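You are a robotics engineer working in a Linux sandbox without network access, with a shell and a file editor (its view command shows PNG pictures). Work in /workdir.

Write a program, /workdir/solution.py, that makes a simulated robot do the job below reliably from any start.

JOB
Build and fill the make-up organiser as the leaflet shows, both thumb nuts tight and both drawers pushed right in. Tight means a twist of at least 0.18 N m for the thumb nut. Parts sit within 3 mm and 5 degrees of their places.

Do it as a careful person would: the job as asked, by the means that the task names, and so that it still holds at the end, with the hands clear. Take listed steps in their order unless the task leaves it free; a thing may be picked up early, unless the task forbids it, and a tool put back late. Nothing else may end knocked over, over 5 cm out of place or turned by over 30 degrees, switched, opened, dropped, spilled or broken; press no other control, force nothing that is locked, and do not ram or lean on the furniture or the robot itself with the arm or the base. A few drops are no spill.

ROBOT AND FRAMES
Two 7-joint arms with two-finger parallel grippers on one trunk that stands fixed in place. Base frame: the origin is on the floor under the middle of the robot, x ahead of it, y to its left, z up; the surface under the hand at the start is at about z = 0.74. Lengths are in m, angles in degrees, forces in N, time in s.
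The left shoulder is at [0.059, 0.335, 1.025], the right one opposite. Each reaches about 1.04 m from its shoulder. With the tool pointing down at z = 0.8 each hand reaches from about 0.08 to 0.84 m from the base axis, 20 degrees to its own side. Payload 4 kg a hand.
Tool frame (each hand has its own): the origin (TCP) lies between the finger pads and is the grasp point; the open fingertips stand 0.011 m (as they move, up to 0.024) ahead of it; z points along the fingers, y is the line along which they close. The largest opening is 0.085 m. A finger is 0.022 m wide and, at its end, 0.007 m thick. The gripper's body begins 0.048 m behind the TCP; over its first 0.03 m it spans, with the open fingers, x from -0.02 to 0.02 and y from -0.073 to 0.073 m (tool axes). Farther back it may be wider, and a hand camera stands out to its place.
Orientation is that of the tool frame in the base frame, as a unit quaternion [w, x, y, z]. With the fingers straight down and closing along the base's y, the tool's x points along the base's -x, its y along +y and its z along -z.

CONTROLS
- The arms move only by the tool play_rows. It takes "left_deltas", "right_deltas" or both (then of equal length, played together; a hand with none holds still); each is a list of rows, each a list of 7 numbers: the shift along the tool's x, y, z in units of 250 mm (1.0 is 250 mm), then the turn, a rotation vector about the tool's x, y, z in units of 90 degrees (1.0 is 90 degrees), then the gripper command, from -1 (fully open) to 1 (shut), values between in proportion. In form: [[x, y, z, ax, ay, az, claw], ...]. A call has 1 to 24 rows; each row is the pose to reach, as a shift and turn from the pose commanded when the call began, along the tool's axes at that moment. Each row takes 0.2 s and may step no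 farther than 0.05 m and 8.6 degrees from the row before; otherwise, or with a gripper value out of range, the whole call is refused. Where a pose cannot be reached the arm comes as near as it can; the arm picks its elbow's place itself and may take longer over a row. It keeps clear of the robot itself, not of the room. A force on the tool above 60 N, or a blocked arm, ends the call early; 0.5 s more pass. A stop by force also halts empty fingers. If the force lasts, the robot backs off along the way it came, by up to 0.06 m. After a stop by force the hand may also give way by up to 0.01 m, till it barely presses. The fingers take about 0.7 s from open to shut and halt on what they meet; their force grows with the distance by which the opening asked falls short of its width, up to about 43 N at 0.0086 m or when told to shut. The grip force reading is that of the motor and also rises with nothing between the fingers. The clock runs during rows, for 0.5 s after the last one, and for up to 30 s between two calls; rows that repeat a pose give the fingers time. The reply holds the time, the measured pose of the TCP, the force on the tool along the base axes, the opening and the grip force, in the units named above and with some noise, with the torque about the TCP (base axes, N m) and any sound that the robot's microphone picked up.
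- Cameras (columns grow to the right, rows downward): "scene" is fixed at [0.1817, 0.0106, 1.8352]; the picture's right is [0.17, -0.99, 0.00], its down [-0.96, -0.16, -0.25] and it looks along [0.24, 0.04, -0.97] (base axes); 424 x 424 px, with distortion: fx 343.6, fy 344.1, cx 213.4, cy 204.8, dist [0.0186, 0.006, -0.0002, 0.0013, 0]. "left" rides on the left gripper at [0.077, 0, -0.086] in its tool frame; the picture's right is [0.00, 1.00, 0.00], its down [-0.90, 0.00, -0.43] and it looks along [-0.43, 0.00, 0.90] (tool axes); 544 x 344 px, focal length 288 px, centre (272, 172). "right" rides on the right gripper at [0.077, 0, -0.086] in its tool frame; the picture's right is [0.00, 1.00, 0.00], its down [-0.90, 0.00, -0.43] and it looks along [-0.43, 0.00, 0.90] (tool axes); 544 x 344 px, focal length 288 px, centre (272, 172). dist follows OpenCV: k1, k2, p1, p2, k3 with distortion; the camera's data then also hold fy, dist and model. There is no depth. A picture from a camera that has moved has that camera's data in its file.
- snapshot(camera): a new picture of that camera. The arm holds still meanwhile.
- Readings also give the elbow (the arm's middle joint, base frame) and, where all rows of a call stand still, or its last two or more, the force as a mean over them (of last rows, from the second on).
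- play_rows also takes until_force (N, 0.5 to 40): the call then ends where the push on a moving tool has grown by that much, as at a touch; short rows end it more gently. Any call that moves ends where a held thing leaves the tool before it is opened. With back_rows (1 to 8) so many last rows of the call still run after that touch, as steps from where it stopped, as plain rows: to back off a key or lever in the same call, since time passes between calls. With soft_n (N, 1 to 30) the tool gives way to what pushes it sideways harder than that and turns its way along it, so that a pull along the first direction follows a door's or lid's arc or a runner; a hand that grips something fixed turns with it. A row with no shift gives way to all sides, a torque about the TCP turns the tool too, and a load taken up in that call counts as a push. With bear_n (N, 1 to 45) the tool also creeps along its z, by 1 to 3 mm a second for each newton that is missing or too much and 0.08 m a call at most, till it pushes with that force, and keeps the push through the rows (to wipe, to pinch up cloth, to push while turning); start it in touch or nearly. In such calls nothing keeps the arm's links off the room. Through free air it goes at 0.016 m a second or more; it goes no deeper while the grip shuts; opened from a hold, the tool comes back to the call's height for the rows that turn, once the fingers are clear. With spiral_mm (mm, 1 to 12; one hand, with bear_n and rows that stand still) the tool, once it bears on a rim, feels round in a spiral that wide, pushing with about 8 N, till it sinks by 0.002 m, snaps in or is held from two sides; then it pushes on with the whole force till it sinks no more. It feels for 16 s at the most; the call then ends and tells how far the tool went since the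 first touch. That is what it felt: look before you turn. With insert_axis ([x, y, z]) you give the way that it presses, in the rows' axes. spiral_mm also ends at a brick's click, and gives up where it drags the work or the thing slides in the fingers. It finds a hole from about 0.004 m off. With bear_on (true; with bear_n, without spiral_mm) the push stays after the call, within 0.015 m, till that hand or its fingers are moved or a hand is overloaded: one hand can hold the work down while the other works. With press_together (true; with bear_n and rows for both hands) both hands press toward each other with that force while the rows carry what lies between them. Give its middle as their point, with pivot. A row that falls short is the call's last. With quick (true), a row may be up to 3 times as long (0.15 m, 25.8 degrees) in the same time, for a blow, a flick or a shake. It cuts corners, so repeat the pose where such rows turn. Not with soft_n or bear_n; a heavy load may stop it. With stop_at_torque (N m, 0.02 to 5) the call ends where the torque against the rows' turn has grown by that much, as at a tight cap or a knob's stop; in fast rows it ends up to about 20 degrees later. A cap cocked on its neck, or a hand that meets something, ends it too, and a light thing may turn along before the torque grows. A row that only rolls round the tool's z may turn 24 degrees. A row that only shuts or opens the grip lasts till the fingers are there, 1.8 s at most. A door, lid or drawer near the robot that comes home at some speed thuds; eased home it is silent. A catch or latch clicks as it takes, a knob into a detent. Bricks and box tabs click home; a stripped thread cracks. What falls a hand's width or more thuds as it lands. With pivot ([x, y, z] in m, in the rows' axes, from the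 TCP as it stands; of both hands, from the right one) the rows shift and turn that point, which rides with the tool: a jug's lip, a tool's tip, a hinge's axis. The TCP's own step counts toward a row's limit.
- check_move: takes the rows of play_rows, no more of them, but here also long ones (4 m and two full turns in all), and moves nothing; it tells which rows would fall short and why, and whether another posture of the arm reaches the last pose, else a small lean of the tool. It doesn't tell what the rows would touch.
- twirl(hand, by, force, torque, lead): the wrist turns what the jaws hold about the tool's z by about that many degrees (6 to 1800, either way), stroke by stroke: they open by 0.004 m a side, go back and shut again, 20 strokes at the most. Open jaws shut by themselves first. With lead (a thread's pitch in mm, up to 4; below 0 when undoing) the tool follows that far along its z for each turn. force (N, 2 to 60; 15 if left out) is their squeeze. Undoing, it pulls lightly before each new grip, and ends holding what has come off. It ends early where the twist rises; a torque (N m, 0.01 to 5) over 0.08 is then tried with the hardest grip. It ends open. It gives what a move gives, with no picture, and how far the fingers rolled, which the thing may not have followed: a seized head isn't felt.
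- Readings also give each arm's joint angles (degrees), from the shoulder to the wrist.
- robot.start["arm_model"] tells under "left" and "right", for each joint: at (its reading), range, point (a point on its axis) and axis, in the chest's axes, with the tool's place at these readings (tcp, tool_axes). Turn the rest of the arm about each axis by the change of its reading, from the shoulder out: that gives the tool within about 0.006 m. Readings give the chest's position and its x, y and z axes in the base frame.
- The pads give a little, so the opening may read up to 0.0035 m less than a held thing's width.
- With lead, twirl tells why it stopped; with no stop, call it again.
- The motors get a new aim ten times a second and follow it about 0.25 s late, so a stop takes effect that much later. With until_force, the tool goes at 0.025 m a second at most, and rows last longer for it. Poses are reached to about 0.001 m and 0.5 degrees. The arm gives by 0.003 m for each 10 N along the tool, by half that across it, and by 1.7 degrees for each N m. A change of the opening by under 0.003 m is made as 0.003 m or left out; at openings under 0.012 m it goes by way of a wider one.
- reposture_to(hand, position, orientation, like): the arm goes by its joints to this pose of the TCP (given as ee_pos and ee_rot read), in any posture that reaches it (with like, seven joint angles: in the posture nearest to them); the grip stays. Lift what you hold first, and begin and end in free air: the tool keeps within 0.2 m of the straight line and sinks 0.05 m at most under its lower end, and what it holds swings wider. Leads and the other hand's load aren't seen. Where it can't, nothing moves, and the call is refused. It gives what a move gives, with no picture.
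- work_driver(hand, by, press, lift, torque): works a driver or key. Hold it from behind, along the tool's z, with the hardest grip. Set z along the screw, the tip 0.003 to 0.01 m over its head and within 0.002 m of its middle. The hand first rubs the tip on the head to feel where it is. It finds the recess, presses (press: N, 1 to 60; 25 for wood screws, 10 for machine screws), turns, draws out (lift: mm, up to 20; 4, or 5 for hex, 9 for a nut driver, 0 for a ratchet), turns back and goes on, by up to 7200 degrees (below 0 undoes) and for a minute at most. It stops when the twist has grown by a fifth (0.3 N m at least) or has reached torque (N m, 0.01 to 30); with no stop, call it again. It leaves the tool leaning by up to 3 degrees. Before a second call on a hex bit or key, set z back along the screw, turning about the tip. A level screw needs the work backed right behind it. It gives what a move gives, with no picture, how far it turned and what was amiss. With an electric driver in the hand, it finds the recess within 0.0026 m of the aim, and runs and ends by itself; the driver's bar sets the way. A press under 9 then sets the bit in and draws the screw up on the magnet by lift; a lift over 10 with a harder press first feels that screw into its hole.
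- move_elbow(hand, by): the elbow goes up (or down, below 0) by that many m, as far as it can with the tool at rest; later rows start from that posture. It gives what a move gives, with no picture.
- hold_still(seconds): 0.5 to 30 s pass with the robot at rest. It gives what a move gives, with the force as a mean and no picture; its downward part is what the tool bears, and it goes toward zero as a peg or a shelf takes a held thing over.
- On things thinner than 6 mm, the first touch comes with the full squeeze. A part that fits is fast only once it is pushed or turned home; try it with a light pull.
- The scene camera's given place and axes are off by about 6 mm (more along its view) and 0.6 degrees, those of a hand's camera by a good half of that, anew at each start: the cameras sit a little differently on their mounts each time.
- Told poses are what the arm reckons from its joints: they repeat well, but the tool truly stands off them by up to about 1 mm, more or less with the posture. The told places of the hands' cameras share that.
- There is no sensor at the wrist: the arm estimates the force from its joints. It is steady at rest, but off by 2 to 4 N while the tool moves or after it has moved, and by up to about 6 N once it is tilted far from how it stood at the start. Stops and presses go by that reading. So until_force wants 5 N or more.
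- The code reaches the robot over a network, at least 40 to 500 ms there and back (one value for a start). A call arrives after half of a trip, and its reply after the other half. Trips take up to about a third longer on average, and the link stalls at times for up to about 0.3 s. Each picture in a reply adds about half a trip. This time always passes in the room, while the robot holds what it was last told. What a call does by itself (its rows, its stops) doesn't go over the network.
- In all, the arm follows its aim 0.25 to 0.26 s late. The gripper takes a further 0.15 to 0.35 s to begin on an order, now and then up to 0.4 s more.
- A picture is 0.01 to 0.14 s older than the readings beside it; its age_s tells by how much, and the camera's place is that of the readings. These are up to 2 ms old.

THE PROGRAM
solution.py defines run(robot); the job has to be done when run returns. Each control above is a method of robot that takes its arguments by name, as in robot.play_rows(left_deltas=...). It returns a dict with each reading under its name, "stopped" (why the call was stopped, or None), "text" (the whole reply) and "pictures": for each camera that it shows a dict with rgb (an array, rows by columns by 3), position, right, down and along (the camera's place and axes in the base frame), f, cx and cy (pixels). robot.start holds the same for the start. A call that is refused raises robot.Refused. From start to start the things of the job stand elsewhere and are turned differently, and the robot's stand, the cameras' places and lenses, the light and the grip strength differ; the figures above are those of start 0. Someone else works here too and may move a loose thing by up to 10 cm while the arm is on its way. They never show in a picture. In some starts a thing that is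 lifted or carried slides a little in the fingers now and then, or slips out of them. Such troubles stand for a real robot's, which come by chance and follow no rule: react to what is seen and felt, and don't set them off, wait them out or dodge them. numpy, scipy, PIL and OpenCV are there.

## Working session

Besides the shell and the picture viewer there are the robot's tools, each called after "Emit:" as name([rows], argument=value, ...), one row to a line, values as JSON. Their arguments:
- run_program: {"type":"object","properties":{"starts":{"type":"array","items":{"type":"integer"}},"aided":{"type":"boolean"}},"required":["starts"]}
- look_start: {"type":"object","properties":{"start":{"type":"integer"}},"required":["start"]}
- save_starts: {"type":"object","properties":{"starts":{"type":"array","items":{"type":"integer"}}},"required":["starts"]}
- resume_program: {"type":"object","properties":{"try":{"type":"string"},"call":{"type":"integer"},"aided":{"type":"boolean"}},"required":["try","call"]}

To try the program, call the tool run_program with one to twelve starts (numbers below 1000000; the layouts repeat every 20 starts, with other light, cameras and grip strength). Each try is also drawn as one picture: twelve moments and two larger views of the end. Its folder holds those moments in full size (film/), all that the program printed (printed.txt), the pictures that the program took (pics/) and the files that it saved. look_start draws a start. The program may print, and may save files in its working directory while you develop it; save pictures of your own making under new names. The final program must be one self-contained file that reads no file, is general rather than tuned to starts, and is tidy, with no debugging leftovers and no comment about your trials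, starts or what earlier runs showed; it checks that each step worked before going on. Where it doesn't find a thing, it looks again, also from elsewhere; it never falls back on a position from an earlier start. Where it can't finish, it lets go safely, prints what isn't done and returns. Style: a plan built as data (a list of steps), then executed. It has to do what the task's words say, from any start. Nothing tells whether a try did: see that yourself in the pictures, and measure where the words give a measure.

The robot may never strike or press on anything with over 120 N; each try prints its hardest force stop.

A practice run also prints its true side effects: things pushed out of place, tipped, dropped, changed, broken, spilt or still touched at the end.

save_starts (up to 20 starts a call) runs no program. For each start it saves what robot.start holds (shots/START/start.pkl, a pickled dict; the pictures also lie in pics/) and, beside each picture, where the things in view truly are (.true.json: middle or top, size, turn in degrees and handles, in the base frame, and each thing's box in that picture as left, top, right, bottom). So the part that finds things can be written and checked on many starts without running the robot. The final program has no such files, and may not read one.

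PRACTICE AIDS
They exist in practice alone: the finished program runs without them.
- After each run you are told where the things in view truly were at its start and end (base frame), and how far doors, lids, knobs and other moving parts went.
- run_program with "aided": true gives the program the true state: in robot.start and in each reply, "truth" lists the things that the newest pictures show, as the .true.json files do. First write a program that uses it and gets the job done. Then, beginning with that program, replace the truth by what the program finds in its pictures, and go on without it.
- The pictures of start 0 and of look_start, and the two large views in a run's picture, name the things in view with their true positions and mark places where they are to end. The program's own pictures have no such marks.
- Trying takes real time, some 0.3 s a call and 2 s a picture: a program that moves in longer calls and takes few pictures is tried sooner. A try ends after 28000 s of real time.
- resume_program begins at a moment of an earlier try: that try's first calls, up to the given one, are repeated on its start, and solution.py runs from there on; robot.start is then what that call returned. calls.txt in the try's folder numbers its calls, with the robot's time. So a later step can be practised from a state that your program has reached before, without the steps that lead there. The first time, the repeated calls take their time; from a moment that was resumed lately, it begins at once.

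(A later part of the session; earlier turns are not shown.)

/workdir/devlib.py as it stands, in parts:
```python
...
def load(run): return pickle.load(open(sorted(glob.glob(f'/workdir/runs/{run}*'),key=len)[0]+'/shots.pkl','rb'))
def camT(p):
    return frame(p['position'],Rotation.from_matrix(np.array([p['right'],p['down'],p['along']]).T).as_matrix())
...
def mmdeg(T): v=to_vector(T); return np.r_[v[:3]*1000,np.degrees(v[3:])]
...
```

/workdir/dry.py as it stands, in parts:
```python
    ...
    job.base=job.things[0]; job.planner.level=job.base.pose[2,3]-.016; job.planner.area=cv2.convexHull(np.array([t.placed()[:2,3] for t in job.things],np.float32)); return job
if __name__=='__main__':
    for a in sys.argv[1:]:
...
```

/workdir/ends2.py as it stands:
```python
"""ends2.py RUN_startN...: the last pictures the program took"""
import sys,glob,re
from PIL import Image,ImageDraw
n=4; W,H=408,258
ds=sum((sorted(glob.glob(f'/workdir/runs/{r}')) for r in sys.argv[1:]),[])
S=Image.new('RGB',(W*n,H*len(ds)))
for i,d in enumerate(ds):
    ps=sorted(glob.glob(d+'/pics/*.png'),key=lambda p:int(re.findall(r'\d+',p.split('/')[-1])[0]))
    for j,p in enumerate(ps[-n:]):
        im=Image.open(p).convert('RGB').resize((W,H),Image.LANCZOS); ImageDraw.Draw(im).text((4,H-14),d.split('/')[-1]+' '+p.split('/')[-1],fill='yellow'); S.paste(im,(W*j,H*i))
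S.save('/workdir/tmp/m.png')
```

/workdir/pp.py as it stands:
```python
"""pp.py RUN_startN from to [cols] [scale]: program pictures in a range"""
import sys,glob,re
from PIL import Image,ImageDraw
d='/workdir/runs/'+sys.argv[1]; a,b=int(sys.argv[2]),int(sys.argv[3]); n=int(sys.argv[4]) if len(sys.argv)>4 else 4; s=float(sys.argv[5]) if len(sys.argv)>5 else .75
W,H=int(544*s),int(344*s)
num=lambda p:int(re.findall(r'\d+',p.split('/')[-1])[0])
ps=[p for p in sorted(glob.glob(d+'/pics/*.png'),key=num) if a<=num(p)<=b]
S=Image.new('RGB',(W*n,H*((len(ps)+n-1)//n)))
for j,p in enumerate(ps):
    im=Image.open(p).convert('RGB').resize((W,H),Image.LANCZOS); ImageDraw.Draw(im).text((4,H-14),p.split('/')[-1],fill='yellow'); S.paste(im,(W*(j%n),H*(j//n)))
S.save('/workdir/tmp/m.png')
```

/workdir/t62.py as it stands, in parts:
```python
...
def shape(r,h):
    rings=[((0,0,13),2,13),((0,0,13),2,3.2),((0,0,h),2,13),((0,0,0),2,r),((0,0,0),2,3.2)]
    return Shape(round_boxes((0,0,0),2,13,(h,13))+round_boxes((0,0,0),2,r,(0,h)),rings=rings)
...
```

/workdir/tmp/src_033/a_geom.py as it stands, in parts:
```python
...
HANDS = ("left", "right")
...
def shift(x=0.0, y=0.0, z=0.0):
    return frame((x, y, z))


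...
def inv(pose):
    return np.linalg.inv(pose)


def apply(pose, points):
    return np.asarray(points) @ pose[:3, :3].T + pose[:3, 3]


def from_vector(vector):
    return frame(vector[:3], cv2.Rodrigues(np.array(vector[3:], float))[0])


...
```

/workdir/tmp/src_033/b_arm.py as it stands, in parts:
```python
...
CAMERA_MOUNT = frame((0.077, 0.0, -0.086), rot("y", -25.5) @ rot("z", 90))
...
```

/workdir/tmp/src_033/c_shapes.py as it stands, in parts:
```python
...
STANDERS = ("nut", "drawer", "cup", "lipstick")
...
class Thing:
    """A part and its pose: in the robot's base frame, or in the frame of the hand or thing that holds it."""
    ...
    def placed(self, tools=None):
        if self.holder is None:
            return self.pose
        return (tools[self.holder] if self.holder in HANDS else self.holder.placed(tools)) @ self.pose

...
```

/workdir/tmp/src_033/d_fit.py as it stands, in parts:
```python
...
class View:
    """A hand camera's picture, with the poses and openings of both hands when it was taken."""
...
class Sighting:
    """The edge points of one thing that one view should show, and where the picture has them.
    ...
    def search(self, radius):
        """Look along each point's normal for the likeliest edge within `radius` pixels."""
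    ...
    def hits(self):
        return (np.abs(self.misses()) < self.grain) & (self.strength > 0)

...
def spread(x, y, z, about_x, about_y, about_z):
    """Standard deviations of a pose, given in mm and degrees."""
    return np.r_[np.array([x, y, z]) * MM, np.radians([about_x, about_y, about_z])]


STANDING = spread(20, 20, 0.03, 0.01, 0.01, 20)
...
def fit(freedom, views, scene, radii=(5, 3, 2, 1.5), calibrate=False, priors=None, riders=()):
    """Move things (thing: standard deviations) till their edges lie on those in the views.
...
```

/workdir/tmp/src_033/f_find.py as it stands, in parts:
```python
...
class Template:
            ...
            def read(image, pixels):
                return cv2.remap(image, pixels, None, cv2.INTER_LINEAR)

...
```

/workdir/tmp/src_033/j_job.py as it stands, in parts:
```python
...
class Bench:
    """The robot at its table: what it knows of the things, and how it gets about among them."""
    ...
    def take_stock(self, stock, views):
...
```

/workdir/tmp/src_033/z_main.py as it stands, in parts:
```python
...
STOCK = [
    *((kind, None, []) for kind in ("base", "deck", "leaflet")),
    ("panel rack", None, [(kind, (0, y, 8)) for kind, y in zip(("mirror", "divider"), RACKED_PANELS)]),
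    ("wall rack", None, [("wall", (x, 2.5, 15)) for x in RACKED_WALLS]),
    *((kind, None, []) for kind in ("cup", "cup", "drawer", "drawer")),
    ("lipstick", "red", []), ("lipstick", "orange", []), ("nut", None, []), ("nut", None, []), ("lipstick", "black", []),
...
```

View /workdir/tmp/m.png

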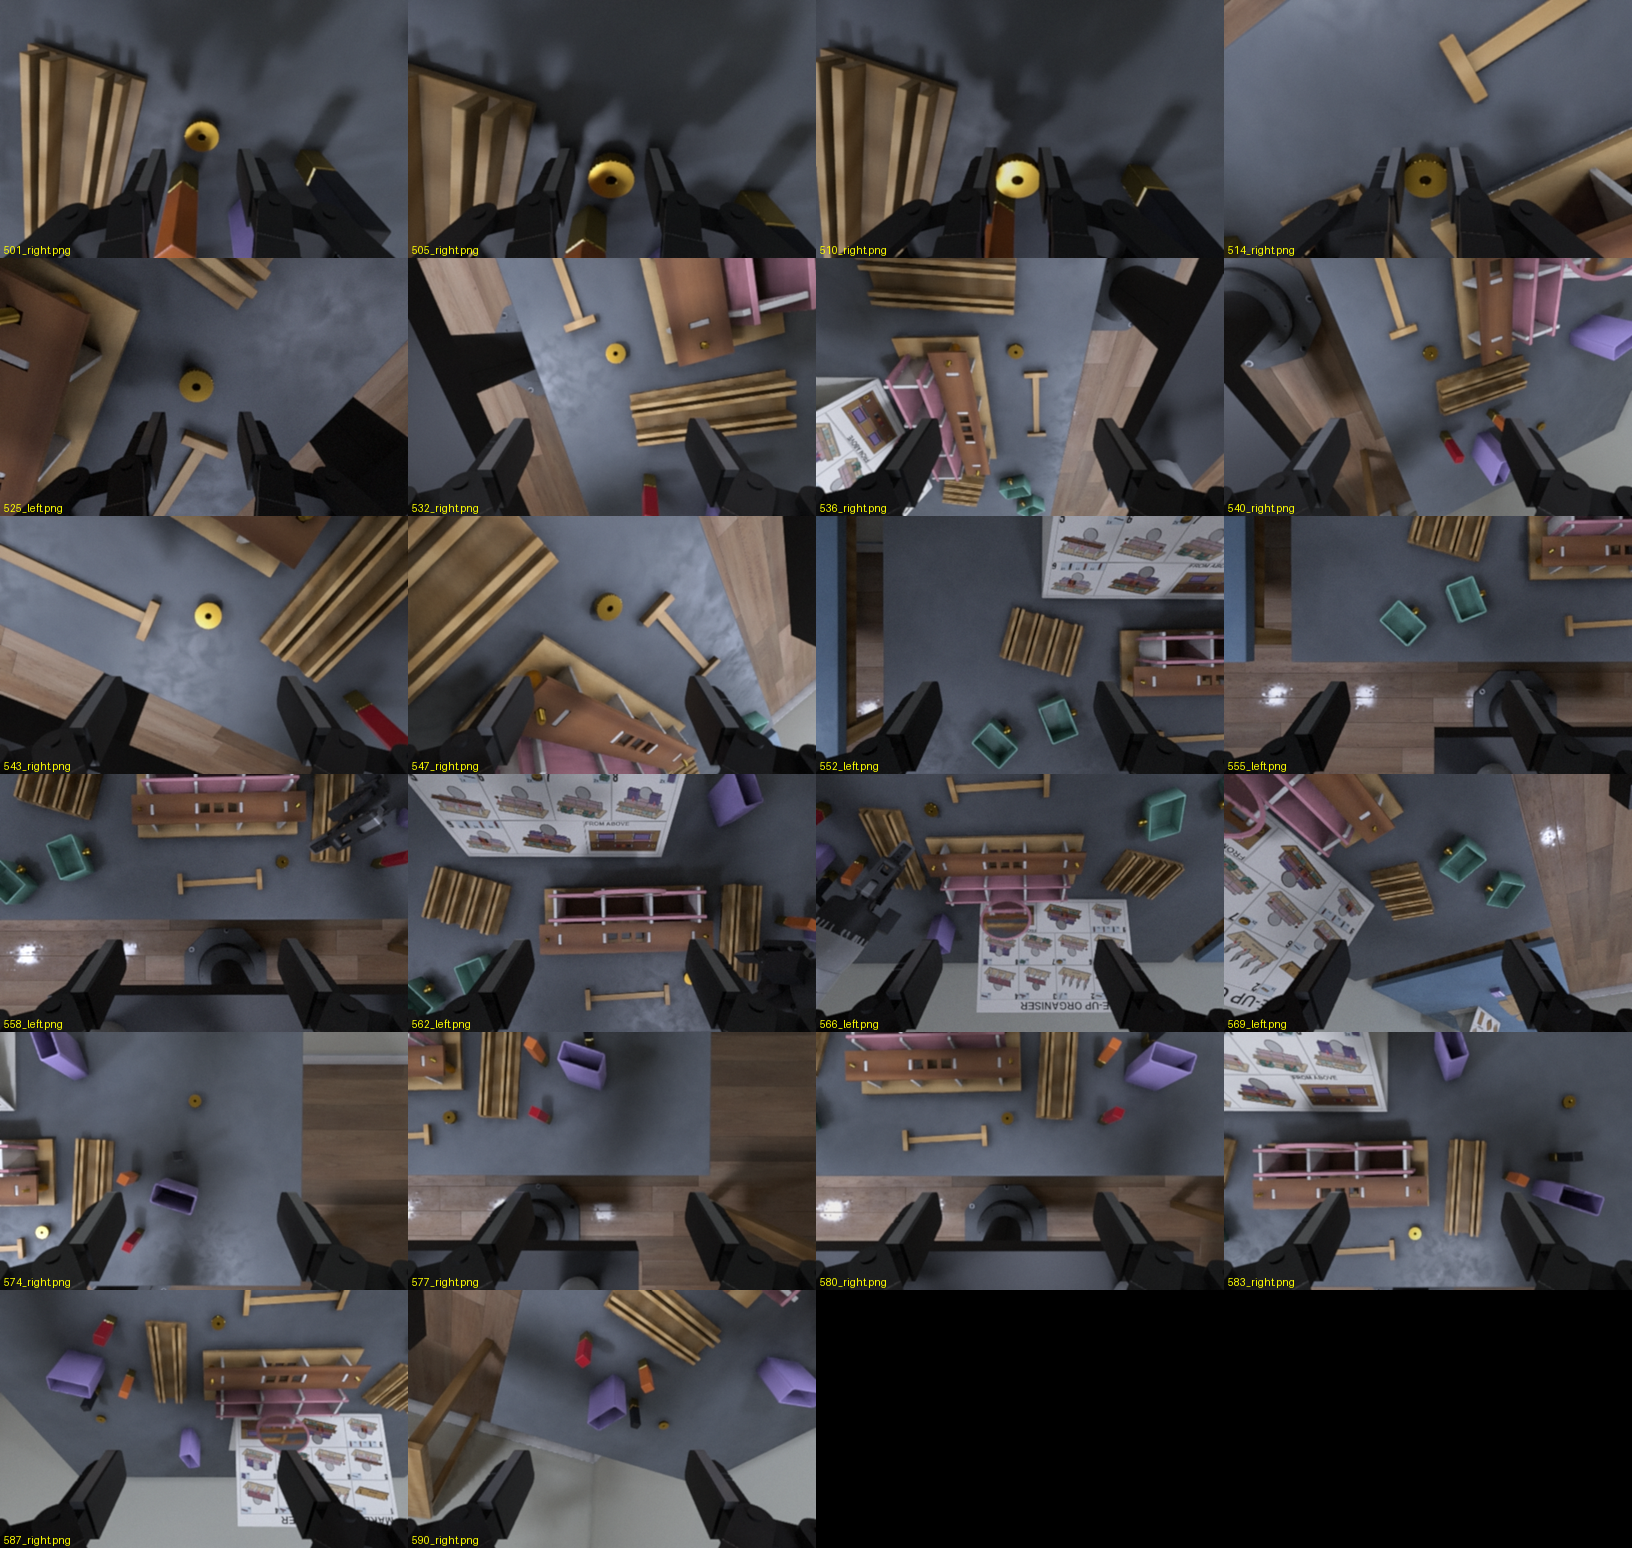

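```bash
cd /workdir && python pp.py 033_start54 596 750 5 0.6
```

```text
(no output)
```

View /workdir/tmp/m.png

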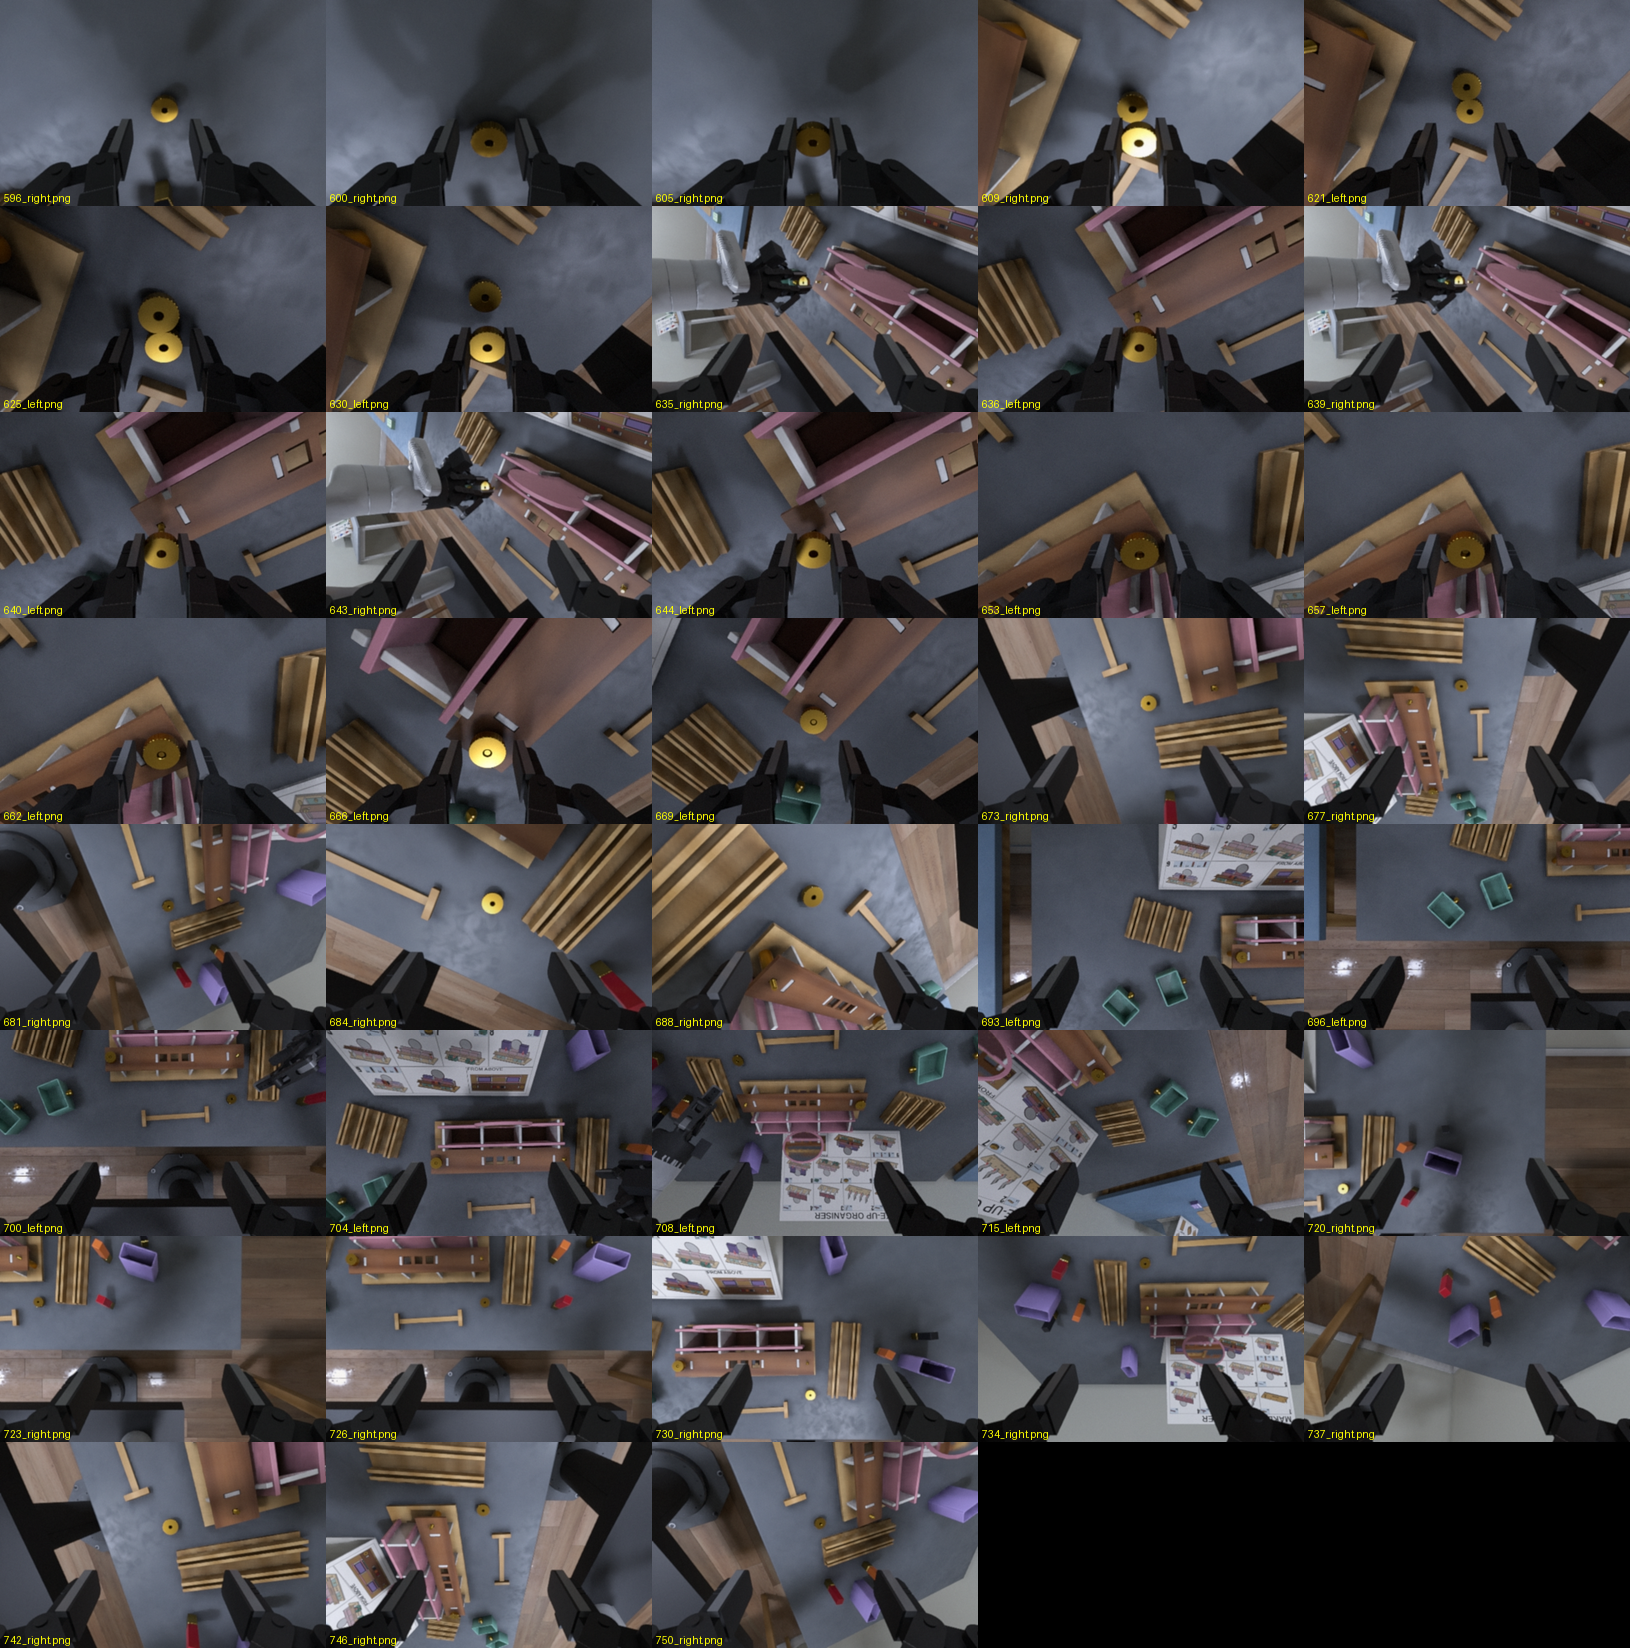

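```bash
cd /workdir && cat devlib.py | head -60; cat exp_lib.py | head -40
```

```text
import glob,pickle,sys,time
from PIL import Image
for f in sorted(glob.glob('/workdir/src/*.py')): exec(compile(open(f).read(),f,'exec'),globals())
np.set_printoptions(precision=3,suppress=True,linewidth=180)
def quat_R(q): return Rotation.from_quat([q[1],q[2],q[3],q[0]]).as_matrix()
def load(run): return pickle.load(open(sorted(glob.glob(f'/workdir/runs/{run}*'),key=len)[0]+'/shots.pkl','rb'))
def camT(p):
    return frame(p['position'],Rotation.from_matrix(np.array([p['right'],p['down'],p['along']]).T).as_matrix())
def toolT(r,h): return frame(r[h+'_ee_pos'],quat_R(r[h+'_ee_rot']))
def told_mounts(S):
    M={}
    for h in HANDS:
        v=[to_vector(inv(CAMERA_MOUNT)@inv(toolT(s['read'],h))@camT(s)) for s in S if s['hand']==h]
        if v: M[h]=CAMERA_MOUNT@from_vector(np.mean(v,0))
    return M
def mkviews(S,M,mounts):
    V=[]
    for s in S:
        h=s['hand']
        if h+'_ee_pos' in s['read']:
            tools={k:toolT(s['read'],k) for k in HANDS}; gaps={k:s['read'][k+'_finger_gap'] for k in HANDS}
        else:
            tools={k:shift(0,0,3) for k in HANDS}; gaps={k:0.085 for k in HANDS}
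        tools[h]=camT(s)@inv(M[h]); V.append(View(s,h,tools,gaps,mounts))
    return V
def mmdeg(T): v=to_vector(T); return np.r_[v[:3]*1000,np.degrees(v[3:])]
def draw(view,things,scene=(),z=3,crop=True,found=True):
    im=cv2.resize(view.rgb.astype(np.uint8),None,fx=z,fy=z,interpolation=cv2.INTER_CUBIC); allp=[]
    for t in things:
        s=Sighting(t,view,list(scene)+[o for o in things if o not in scene])
        if not len(s.points): continue
        s.search(2); m=s.misses(); allp.append(s.pixels)
        for p,a,e,st in zip(s.pixels,s.along,m,s.strength):
            c=(0,255,0) if st>0 and abs(e)<0.5 else (255,255,0) if st>0 and abs(e)<1 else (255,0,0)
            p0=((p-a*0.7+.5)*z-.5)*16;p1=((p+a*0.7+.5)*z-.5)*16
            cv2.line(im,tuple(int(x) for x in p0),tuple(int(x) for x in p1),c,1,cv2.LINE_AA,4)
    if crop and allp:
        P=np.vstack(allp); lo=np.maximum(P.min(0)-15,0).astype(int)*z; hi=(P.max(0)+15).astype(int)*z
        im=im[lo[1]:hi[1],lo[0]:hi[0]]
    return im[::-1,::-1]
def sheet_out(ims,out='/workdir/tmp/m.png',W=1700):
    x=y=0;rh=0;pos=[]
    for i in ims:
        if x+i.shape[1]>W and x>0: x=0;y+=rh+4;rh=0
        pos.append((x,y));x+=i.shape[1]+4;rh=max(rh,i.shape[0])
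    C=Image.new('RGB',(W,y+rh))
    for i,p in zip(ims,pos): C.paste(Image.fromarray(np.ascontiguousarray(i)),p)
    C.save(out)
def views2(S,mounts): return [View(s,s['hand'],s['tools'],s['gaps'],mounts) for s in S]
def per_line(thing,views,scene=(),radius=2,only=None,minn=8):
    acc={}
    for v in views:
        s=Sighting(thing,v,list(scene))
        if not len(s.points): continue
        s.search(radius); m=s.misses(); J=s.slopes(s.relative)[:,:3]
        for g,j,e,st in zip(s.groups,J,m,s.strength):
            if st>0.5: acc.setdefault(g,[]).append(np.r_[j*MM,e])
    out={}
    for g in sorted(acc):
        a=np.array(acc[g])


import pickle, time, zlib, base64, traceback
np.set_printoptions(suppress=True, linewidth=200, precision=2)
DEV = dict(calls=0, shots=[], job=None, log=[], t0=time.time(), states={})
def log(*a):
    line = ' '.join(str(x) for x in a); DEV['log'].append(line)
    with open('log.txt', 'a') as f: f.write('%d| %s\n' % (DEV['calls'], line))
def md(T):
    v = to_vector(T); return np.round(np.r_[v[:3] * 1000, np.degrees(v[3:])], 2)
def called(rig, control, arguments):
    DEV['calls'] += 1; r = rig.readings
    notes = [l for l in r['text'].split('\n') if l.strip() and not l.startswith(('left_', 'right_', 'chest', 'clock', 'left joints', 'right joints'))]
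    h = arguments.get('hand') or ('left' if 'left_deltas' in arguments else 'right' if 'right_deltas' in arguments else None)
    with open('calls.log', 'a') as f:
        f.write('%d %.1f %s %s %s' % (DEV['calls'], r['clock'], control, h, {k: (len(v) if 'deltas' in k else v) for k, v in arguments.items() if k not in ('hand', 'position', 'orientation', 'like')}))
        if h: f.write(' p%s F%s M%s g%s/%s q%s' % (np.round(np.array(r[h + '_ee_pos']) * 1000, 1).tolist(), r[h + '_ft_force'], r[h + '_wrist_torque'], r[h + '_finger_gap'], r[h + '_finger_force'], [round(q) for q in r[h + '_joint angles']]))
        f.write(' %s %s\n' % (r['stopped'] or '', notes or ''))
    if notes and not all('touch' in n or 'commanded pose lies' in n for n in notes): log('   note', control, h, r['stopped'], notes)
def frozen(things):
    return [(t.kind, t.colour, t.pose.copy(), things.index(t.holder) if isinstance(t.holder, Thing) else t.holder) for t in things]
def pictured(views):
    for v in views:
        DEV['calls'] += 1
        DEV['shots'].append(dict(rgb=v.rgb.astype(np.uint8), f=v.focal, cx=v.centre[0] + .5, cy=v.centre[1] + .5, hand=v.hand, tools=v.tools, gaps=v.gaps, call=DEV['calls'], mounts=dict(v.mounts), things=frozen(DEV['job'].things) if DEV['job'] else [], tag=''))
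def checkpoint(job, tag):
    DEV['states'][DEV['calls']] = dict(tag=tag, things=frozen(job.things), mounts=dict(job.rig.mounts), arms={h: (a.offset, a.aim, a.claw) for h, a in job.rig.arms.items()}, model=DEV['model'], extra=job.memory())
    log('== checkpoint', tag, 'clock', job.rig.readings['clock'], 'real %.0f' % (time.time() - DEV['t0']))
def save():
    pickle.dump(DEV['shots'], open('shots.pkl', 'wb')); pickle.dump(DEV['states'], open('states.pkl', 'wb'))
```

```bash
cd /workdir && cat > off.py <<'EOF'
"""offline views from a final-build run's pictures"""
exec(open('/workdir/devlib.py').read())
import json,re
def log(*a): print(*a)
def md(T): return np.round(mmdeg(T),2)
def picviews(run,a,b,mounts,gap=0.085):
    num=lambda p:int(re.findall(r'\d+',p.split('/')[-1])[0]); V=[]
    for p in sorted(glob.glob(f'/workdir/runs/{run}/pics/*.png'),key=num):
        h=p.split('_')[-1][:-4]
        if not a<=num(p)<=b or h=='scene': continue
        s=json.load(open(p[:-4]+'.json')); s['rgb']=np.array(Image.open(p).convert('RGB'))
        tools={k:shift(0,0,3) for k in HANDS}; tools[h]=camT(s)@inv(CAMERA_MOUNT)
        V.append(View(s,h,tools,{k:gap for k in HANDS},mounts)); V[-1].n=num(p)
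    return V
def offsurvey(run,last_over,last_all):
    import os
    f=f'/workdir/tmp/off_{run}.pkl'
    if not os.path.exists(f):
        mounts={h:CAMERA_MOUNT.copy() for h in HANDS}
        b=Bench.__new__(Bench); b.things=[]; b.doubted=[]
        b.take_stock(STOCK,picviews(run,1,last_over,mounts))
        fit({t:STANDING for t in b.things if t.holder is None and len(t.shape.points)},picviews(run,1,last_all,mounts),b.things,(3,2,1.5),calibrate=True)
        pickle.dump((mounts,[(t.kind,t.colour,t.pose,b.things.index(t.holder) if t.holder else None) for t in b.things]),open(f,'wb'))
    mounts,fr=pickle.load(open(f,'rb')); things=[Thing(k,p,c) for k,c,p,_ in fr]
    for t,x in zip(things,fr):
        if x[3] is not None: t.holder=things[x[3]]
    return mounts,things
EOF
cat > t90.py <<'EOF'
exec(open('/workdir/off.py').read())
run='033_start54'
mounts,things=offsurvey(run,65,106)
print([md(inv(CAMERA_MOUNT)@m) for m in mounts.values()])
for t in things: print(t.kind,t.colour,md(t.placed()))
EOF
OMP_NUM_THREADS=1 python t90.py; python pp.py 033_start54 10 126 6 0.5
```

```text
found base None [0.56 0.77]
found deck None [0.57 0.89]
found leaflet None [0.52 0.82]
found panel rack None [0.45 0.77]
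found wall rack None [0.41 0.87]
found cup None [0.56 0.69]
found cup None [0.56 0.59]
found drawer None [0.65 0.79]
   knob 3.8
found drawer None [0.56 0.74]
   knob 1.6
found lipstick red [0.29 0.63]
found lipstick orange [0.3  0.57]
found nut None [0.54 0.74]
found nut None [0.42 0.73]
found lipstick black [0.19 0.52]
   doubt lipstick black
[array([-0.69, -0.84,  2.34, -0.02,  0.37, -0.24]), array([-1.47, -4.2 ,  0.23, -0.73,  0.31, -0.36])]
base pine [585.54  90.96 756.    -0.    -0.01 -88.36]
deck cherry [417.63  83.93 750.96  -0.01  -0.   -86.28]
deck rest None [418.26  84.44 739.99  -0.    -0.   -86.28]
leaflet white [723.56 221.06 740.01 -21.99  21.88 -87.77]
panel rack oak [ 561.41 -161.09  740.02    0.      0.01  176.33]
mirror pink [ 560.01 -183.04  748.02    0.      0.01  176.33]
divider pink [ 562.82 -139.13  748.01    0.      0.01  176.33]
wall rack oak [ 620.89  431.36  740.      0.     -0.   -105.86]
wall white [ 640.51  491.28  755.      0.     -0.   -105.86]
wall white [ 629.03  450.88  755.      0.     -0.   -105.86]
wall white [ 617.56  410.48  755.      0.     -0.   -105.86]
wall white [ 606.08  370.08  755.      0.     -0.   -105.86]
cup purple [ 834.26 -119.48  740.02   -0.      0.     19.95]
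cup purple [ 552.76 -347.84  740.     -0.      0.   -107.17]
drawer green [463.74 399.79 740.01  -0.    -0.    22.08]
drawer green [412.88 529.55 740.01  -0.     0.    46.91]
lipstick red [ 458.72 -260.28  740.     -0.      0.    151.96]
lipstick orange [ 583.4  -252.84  740.02    0.     -0.    -26.74]
nut gold [ 628.65 -255.76  740.      0.      0.    -44.5 ]
nut gold [ 745.89 -382.02  740.      0.      0.    136.48]
lipstick black [ 624.83 -357.1   740.     -0.      0.    -64.09]
```

View /workdir/tmp/m.png

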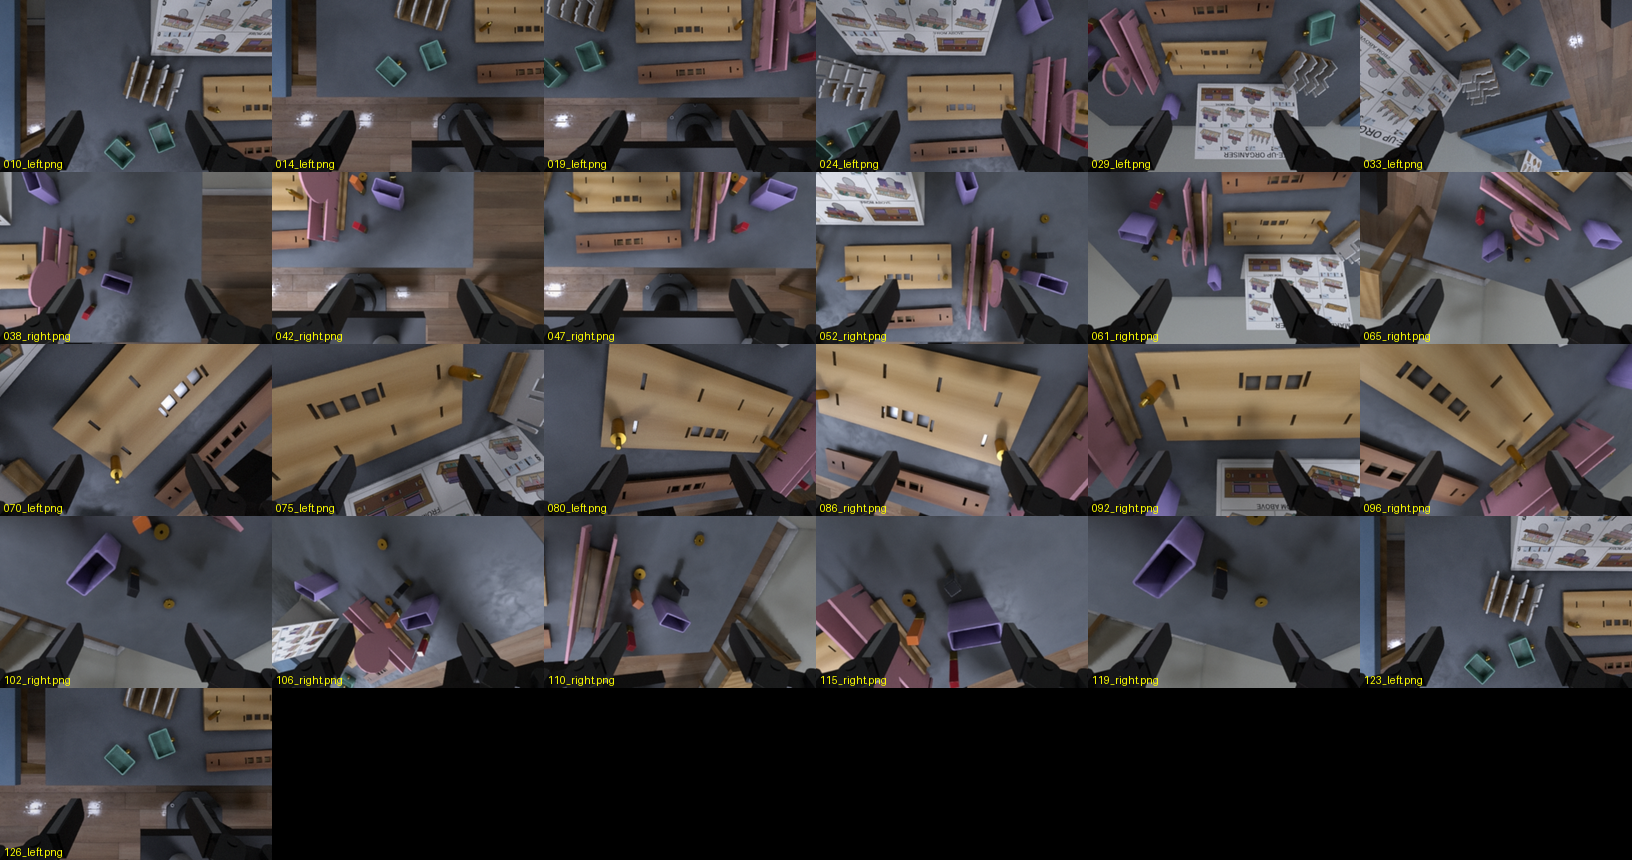

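```bash
cd /workdir && ls runs/033_start56/pics | grep png | sort -n | head -24 | tr '\n' ' '; cat > t91.py <<'EOF'
exec(open('/workdir/off.py').read())
run=sys.argv[1]
num=lambda p:int(re.findall(r'\d+',p.split('/')[-1])[0])
ns=sorted(num(p) for p in glob.glob(f'/workdir/runs/{run}/pics/*.png') if num(p)>0)
mounts,things=offsurvey(run,ns[11],ns[17])
print([md(inv(CAMERA_MOUNT)@m) for m in mounts.values()])
for t in things: 
    if t.kind in STANDERS+('base',): print(t.kind,t.colour,md(t.placed()))
EOF
OMP_NUM_THREADS=1 python t91.py 033_start56 | grep -v found; for r in 54 56; do for p in 010_left 038_right; do ls runs/033_start$r/pics/${p}.json >/dev/null 2>&1 && cat runs/033_start$r/pics/${p}.json; echo; done; cat runs/033_start$r/pics/000_left.json; echo; cat runs/033_start$r/pics/000_right.json; echo; done
```

```text
000_left.png 000_right.png 000_scene.png 009_left.png 013_left.png 018_left.png 021_left.png 026_left.png 030_left.png 035_right.png 039_right.png 044_right.png 049_right.png 058_right.png 061_right.png 067_left.png 073_left.png 078_left.png 086_right.png 091_right.png 094_right.png 101_left.png 105_left.png 109_left.png    knob 3.8
   knob 1.8
[array([ 2.81,  0.07,  4.21, -0.26, -0.  , -0.05]), array([ 5.36, -0.1 , -4.52,  0.26, -0.06, -0.1 ])]
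base pine [560.03  82.08 756.01   0.01  -0.01 -95.16]
cup purple [ 710.97 -302.35  740.04   -0.      0.    -81.16]
cup purple [ 391.11 -475.6   740.01    0.      0.    -86.86]
drawer green [464.86 483.15 740.01  -0.    -0.   -56.1 ]
drawer green [389.71 355.61 740.02  -0.     0.   161.75]
lipstick red [ 542.6  -383.39  739.98    0.     -0.   -172.04]
lipstick orange [ 510.86 -282.03  740.01    0.     -0.   -157.39]
nut gold [ 325.65 -307.22  740.     -0.      0.     67.42]
nut gold [ 328.44 -213.85  740.     -0.      0.     69.86]
lipstick black [ 560.23 -316.83  739.98   -0.     -0.    106.87]
{"position": [0.621, 0.4816, 1.2201], "right": [0.0005, -1.0, -0.0003], "down": [-1.0, -0.0005, -0.0032], "along": [0.0032, 0.0003, -1.0], "f": 288.3, "cx": 272.0, "cy": 172.0, "age_s": 0.088}
{"position": [0.6193, -0.3973, 1.2207], "right": [0.0021, -1.0, 0.0012], "down": [-1.0, -0.0021, -0.0032], "along": [0.0032, -0.0012, -1.0], "f": 288.3, "cx": 272.0, "cy": 172.0, "age_s": 0.076}
{"position": [0.4568, 0.1089, 1.086], "right": [-0.0012, 1.0, 0.0016], "down": [0.9019, 0.0004, 0.4319], "along": [0.4319, 0.002, -0.9019], "f": 288.3, "cx": 272.0, "cy": 172.0, "age_s": 0.095}
{"position": [0.3933, -0.2727, 1.1369], "right": [0.0021, 1.0, 0.0016], "down": [0.9021, -0.0026, 0.4316], "along": [0.4316, 0.0005, -0.9021], "f": 288.3, "cx": 272.0, "cy": 172.0, "age_s": 0.077}


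{"position": [0.3728, 0.1009, 1.1624], "right": [-0.0033, 1.0, 0.001], "down": [0.9018, 0.0025, 0.4322], "along": [0.4322, 0.0023, -0.9018], "f": 288.3, "cx": 272.0, "cy": 172.0, "age_s": 0.033}
{"position": [0.3659, -0.3148, 1.1622], "right": [-0.0004, 1.0, -0.0005], "down": [0.9021, 0.0005, 0.4315], "along": [0.4315, -0.0003, -0.9021], "f": 288.3, "cx": 272.0, "cy": 172.0, "age_s": 0.033}
```

```bash
cd /workdir && rm tmp/off_033_start54.pkl; cat > t92.py <<'EOF'
exec(open('/workdir/off.py').read())
run='033_start54'
mounts={h:CAMERA_MOUNT.copy() for h in HANDS}
b=Bench.__new__(Bench); b.things=[]; b.doubted=[]
V=picviews(run,1,65,mounts)
M=lambda: [md(inv(CAMERA_MOUNT)@m) for m in mounts.values()]
b.take_stock(STOCK[:2],V); print(M()); print(md(b.things[0].pose),md(b.things[1].pose))
b.take_stock(STOCK[2:],V)
VV=picviews(run,1,96,mounts)
free=lambda:{t:STANDING for t in b.things if t.holder is None and len(t.shape.points)}
def rep():
    print(M()); print(md(b.things[0].pose)); print(' '.join(f'{v.n}:{np.mean(np.concatenate([ (lambda s:(s.search(1.5),s.hits())[1] if len(s.points) else np.zeros(0))(Sighting(t,v,b.things)) for t in free()])):.2f}' for v in VV))
fit(free(),VV,b.things,(3,2,1.5),calibrate=True); rep()
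pickle.dump((dict(mounts),[(t.kind,t.colour,t.pose,b.things.index(t.holder) if t.holder else None) for t in b.things]),open('/workdir/tmp/off_033_start54.pkl','wb'))
for k in range(3):
    fit(free(),VV,b.things,(6,4,3,2,1.5),calibrate=True); rep()
for t in b.things: 
    if t.kind in STANDERS+('base',): print(t.kind,t.colour,md(t.placed()))
EOF
OMP_NUM_THREADS=1 python t92.py
```

```text
found base None [0.56 0.77]
found deck None [0.57 0.89]
[array([-0.62, -1.83,  3.24, -0.16,  0.33, -0.26]), array([-3.33, -4.81, -0.7 , -0.65,  0.55, -0.48])]
[586.1   91.59 756.02  -0.    -0.01 -88.36] [418.26  84.44 750.99  -0.    -0.   -86.28]
found leaflet None [0.52 0.82]
found panel rack None [0.45 0.77]
found wall rack None [0.41 0.87]
found cup None [0.56 0.69]
found cup None [0.56 0.59]
found drawer None [0.65 0.79]
   knob 3.8
found drawer None [0.56 0.74]
   knob 1.6
found lipstick red [0.29 0.63]
found lipstick orange [0.3  0.57]
found nut None [0.54 0.74]
found nut None [0.42 0.73]
found lipstick black [0.19 0.52]
   doubt lipstick black
[array([-0.66, -0.82,  2.37, -0.01,  0.37, -0.24]), array([-0.8 , -4.5 ,  0.27, -0.78,  0.27, -0.39])]
[585.58  91.02 756.    -0.    -0.01 -88.35]
10:0.88 14:0.93 19:0.92 24:0.89 29:0.88 33:0.82 38:0.82 42:0.84 47:0.93 52:0.85 61:0.33 65:0.25 70:0.89 75:0.51 80:0.91 86:0.93 92:0.09 96:0.50
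[array([0.41, 0.43, 2.19, 0.05, 0.24, 0.06]), array([ 1.27, -0.36,  2.45, -0.77,  0.03, -0.12])]
[583.17  89.99 755.98   0.    -0.02 -88.68]
10:0.87 14:0.93 19:0.92 24:0.91 29:0.89 33:0.83 38:0.80 42:0.87 47:0.93 52:0.92 61:0.91 65:0.85 70:0.93 75:0.73 80:0.94 86:0.91 92:0.46 96:0.52
[array([0.42, 0.55, 2.21, 0.05, 0.22, 0.1 ]), array([ 1.36,  1.28,  2.91, -0.65,  0.03, -0.07])]
[582.79  90.13 755.96   0.    -0.02 -88.7 ]
10:0.87 14:0.93 19:0.93 24:0.92 29:0.89 33:0.83 38:0.77 42:0.87 47:0.93 52:0.91 61:0.91 65:0.85 70:0.92 75:0.71 80:0.94 86:0.93 92:0.88 96:0.94
[array([0.42, 0.55, 2.24, 0.05, 0.22, 0.09]), array([ 1.35,  1.3 ,  2.91, -0.64,  0.03, -0.07])]
[582.79  90.14 755.94   0.01  -0.03 -88.7 ]
10:0.87 14:0.93 19:0.93 24:0.91 29:0.89 33:0.83 38:0.77 42:0.87 47:0.93 52:0.91 61:0.91 65:0.85 70:0.92 75:0.72 80:0.94 86:0.93 92:0.88 96:0.94
base pine [582.79  90.14 755.94   0.01  -0.03 -88.7 ]
cup purple [ 829.28 -121.78  740.07    0.      0.01   19.67]
cup purple [ 546.29 -347.8   740.07    0.     -0.   -107.95]
drawer green [463.02 399.79 740.06  -0.     0.    21.78]
drawer green [412.87 529.89 740.03  -0.01   0.    46.78]
lipstick red [ 453.89 -259.92  739.99   -0.01   -0.    154.6 ]
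lipstick orange [ 578.7  -252.78  740.04    0.     -0.    -25.84]
nut gold [ 623.29 -255.89  739.97    0.     -0.    -44.51]
nut gold [ 739.12 -381.17  739.98   -0.     -0.    136.47]
lipstick black [ 621.87 -352.4   739.95   -0.     -0.    -77.36]
```

```bash
cd /workdir && cat > t93.py <<'EOF'
import glob,re,numpy as np
np.set_printoptions(precision=2,suppress=True,linewidth=160)
A=[]
for f in sorted(glob.glob('runs/0[23]*/log.txt')):
    for l in open(f):
        if '| mounts' in l:
            v=[float(x) for x in re.findall(r'-?\d+\.\d*',l)]
            if len(v)==12: A.append((f.split('/')[1],v))
seen={}
for n,v in A: seen[n.split('start')[1]]=(n,v)
X=np.array([v for _,v in seen.values()]).reshape(-1,6); print(len(X),X.mean(0),X.std(0),np.abs(X).max(0))
print([n for n,_ in seen.values()])
EOF
python t93.py; du -sh runs | tail -1; df -h /workdir | tail -1
```

```text
152 [-0.28  0.    0.11  0.03 -0.   -0.01] [2.11 2.21 4.21 0.17 0.21 0.23] [ 6.73  6.22 11.76  0.59  0.61  0.68]
['028_start12', '028_start15', '028_start17', '024_start2', '024_start6', '030_start7', '024_start10', '030_start11', '030_start13', '028_start14', '030_start3', '030_start4', '024_start8', '030_start9', '022_start20', '022_start21', '022_start25', '022_start27', '022_start34', '022_start36', '022_start38', '022_start39', '023_start22', '023_start23', '023_start24', '023_start26', '023_start28', '023_start29', '023_start30', '023_start31', '023_start32', '023_start35', '023_start45', '023_start59', '030_start0', '030_start1', '030_start5', '026_start60', '026_start61', '026_start62', '026_start63', '026_start64', '026_start65', '026_start66', '026_start67', '026_start68', '026_start69', '026_start70', '026_start71', '030_start16', '030_start18', '030_start19', '031_start72', '031_start73', '031_start74',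 '031_start75', '031_start76', '031_start77', '031_start78', '031_start79', '031_start80', '031_start81', '031_start82', '031_start83', '032_start102', '032_start103', '032_start84', '032_start85', '032_start86', '032_start87', '032_start88', '032_start89', '032_start90', '032_start91', '032_start95', '032_start99']
22G	runs
/dev/vda        252G   24G   58G  30% /
```

```bash
cd /workdir && cat > t94.py <<'EOF'
"""calibration under extra mount errors: cache take_stock outcomes"""
exec(open('/workdir/off.py').read())
def log(*a): pass
import os
def survey_views(run,mounts):
    if os.path.exists(f'/workdir/runs/{run}/shots.pkl'):
        S=pickle.load(open(f'/workdir/runs/{run}/shots.pkl','rb'))[:18]
        return [View(s,s['hand'],dict(s['tools']),s['gaps'],mounts) for s in S]
    num=lambda p:int(re.findall(r'\d+',p.split('/')[-1])[0])
    ns=sorted(num(p) for p in glob.glob(f'/workdir/runs/{run}/pics/*.png') if num(p)>0)
    return picviews(run,1,ns[17],mounts)
def perturbed(run,seed,mounts,k=1):
    V=survey_views(run,mounts); r=np.random.default_rng(seed)
    E={h:from_vector(r.normal(0,1,6)*spread(2.5,2.5,4.5,.3,.3,.3)*k*(seed>0)) for h in HANDS}
    for v in V: v.tools[v.hand]=v.tools[v.hand]@CAMERA_MOUNT@E[v.hand]@inv(CAMERA_MOUNT)
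    return V,E
def free(things): return {t:STANDING for t in things if t.holder is None and len(t.shape.points)}
def freeze(things): return [(t.kind,t.colour,t.pose,things.index(t.holder) if t.holder else None) for t in things]
def thaw(fr):
    things=[Thing(k,p,c) for k,c,p,_ in fr]
    for t,x in zip(things,fr):
        if x[3] is not None: t.holder=things[x[3]]
    return things
def view_shares(V,things):
    out=[]
    for v in V:
        S=[s for s in (Sighting(t,v,things) for t in free(things)) if len(s.points)]
        for s in S: s.search(1.5)
        out.append(np.concatenate([s.hits() for s in S]+[np.zeros(0)]).mean())
    return np.array(out)
RUNS=[os.path.basename(d) for d in sorted(glob.glob('/workdir/runs/03[23]_*'))]
if __name__=='__main__' and sys.argv[1:2]==['stock']:
    for run in RUNS[int(sys.argv[2])::2]:
        for seed in (0,1,2):
            s=seed and seed*1000+RUNS.index(run); t0=time.time()
            mounts={h:CAMERA_MOUNT.copy() for h in HANDS}; V,E=perturbed(run,s,mounts)
            b=Bench.__new__(Bench); b.things=[]; b.doubted=[]; b.take_stock(STOCK,V[:12])
            pickle.dump((s,dict(mounts),freeze(b.things),len(b.doubted)),open(f'/workdir/tmp/cal/{run}_{seed}.pkl','wb'))
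            print(run,seed,len(b.doubted),round(time.time()-t0),flush=True)
EOF
mkdir -p tmp/cal; export OMP_NUM_THREADS=1; (python t94.py stock 0 > tmp/cal0.txt 2>&1 &); timeout 570 python t94.py stock 1 > tmp/cal1.txt 2>&1; tail -n 3 tmp/cal0.txt tmp/cal1.txt; ls tmp/cal | wc -l
```

```text
==> tmp/cal0.txt <==
033_start33 1 0 23
033_start33 2 0 23
033_start40 0 0 24

==> tmp/cal1.txt <==
033_start37 1 0 23
033_start37 2 0 21
033_start41 0 0 26
44
```

```bash
cd /workdir && export OMP_NUM_THREADS=1; while pgrep -f "t94.py stock" >/dev/null; do sleep 5; done; cat > t95.py <<'EOF'
exec(open('/workdir/t94.py').read().split("if __name__")[0])
for run in RUNS[1::2]:
    for seed in (0,1,2):
        f=f'/workdir/tmp/cal/{run}_{seed}.pkl'
        if os.path.exists(f): continue
        s=seed and seed*1000+RUNS.index(run)
        mounts={h:CAMERA_MOUNT.copy() for h in HANDS}; V,E=perturbed(run,s,mounts)
        b=Bench.__new__(Bench); b.things=[]; b.doubted=[]; b.take_stock(STOCK,V[:12])
        pickle.dump((s,dict(mounts),freeze(b.things),len(b.doubted)),open(f,'wb'))
EOF
ls tmp/cal | wc -l; (python t95.py > tmp/cal2.txt 2>&1 &) ; sleep 1; cat tmp/cal0.txt tmp/cal1.txt | awk '$3>0'
```

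```text
58
032_start102 1 2 27
032_start102 2 2 28
032_start84 1 1 25
032_start86 2 1 28
032_start95 2 2 25
033_start54 0 1 23
033_start54 1 1 25
033_start54 2 1 24
033_start56 2 5 25
032_start87 1 1 24
032_start89 1 4 28
```

```bash
cd /workdir && export OMP_NUM_THREADS=1; cat > t96.py <<'EOF'
exec(open('/workdir/t94.py').read().split("if __name__")[0])
VAR={'A':[(3,2,1.5)],'B':[(8,6,4,3,2,1.5)],'C':[(12,10,8,8,6,6,4,3,2,1.5)],'R':[(6,4,3,2,1.5)]*3}
def probe(m): return apply(m,[(0,0,.15),(0,0,.45),(.15,0,.3)])
out={}
for f in sorted(glob.glob('/workdir/tmp/cal/*.pkl'))[int(sys.argv[1])::int(sys.argv[2])]:
    run=os.path.basename(f)[:-6]; s,m0,fr,nd=pickle.load(open(f,'rb')); line=f'{os.path.basename(f)[:-4]} d{nd}'
    for name,seq in VAR.items():
        mounts=dict(m0); V,E=perturbed(run,s,mounts); things=thaw(fr); t0=time.time()
        for radii in seq: fit(free(things),V,things,radii,calibrate=True)
        sh=view_shares(V,things)
        true={h:CAMERA_MOUNT@E[h]@inv(CAMERA_MOUNT)@mounts[h] for h in HANDS}
        out[run,s,name]=(true,sh,freeze(things))
        line+=f' | {name} {sh.mean():.2f} {sh.min():.2f} {time.time()-t0:.0f}s'
    print(line,flush=True)
    pickle.dump(out,open(f'/workdir/tmp/calout{sys.argv[1]}.pkl','wb'))
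EOF
while pgrep -f "t95.py" >/dev/null; do sleep 5; done; ls tmp/cal | wc -l; (nohup python t96.py 0 2 > tmp/cal0.txt 2>&1 &); (nohup python t96.py 1 2 > tmp/cal1.txt 2>&1 &) ; sleep 200; cat tmp/cal0.txt tmp/cal1.txt
```

```text
72
Still running in the background as job /tmp/bash_jobs.1000/d51bf69de67d (pid 18234).
```

```bash
cd /workdir && python ends2.py 033_start33 033_start37 033_start40 033_start41 033_start42 033_start51
```

```text
(no output)
```

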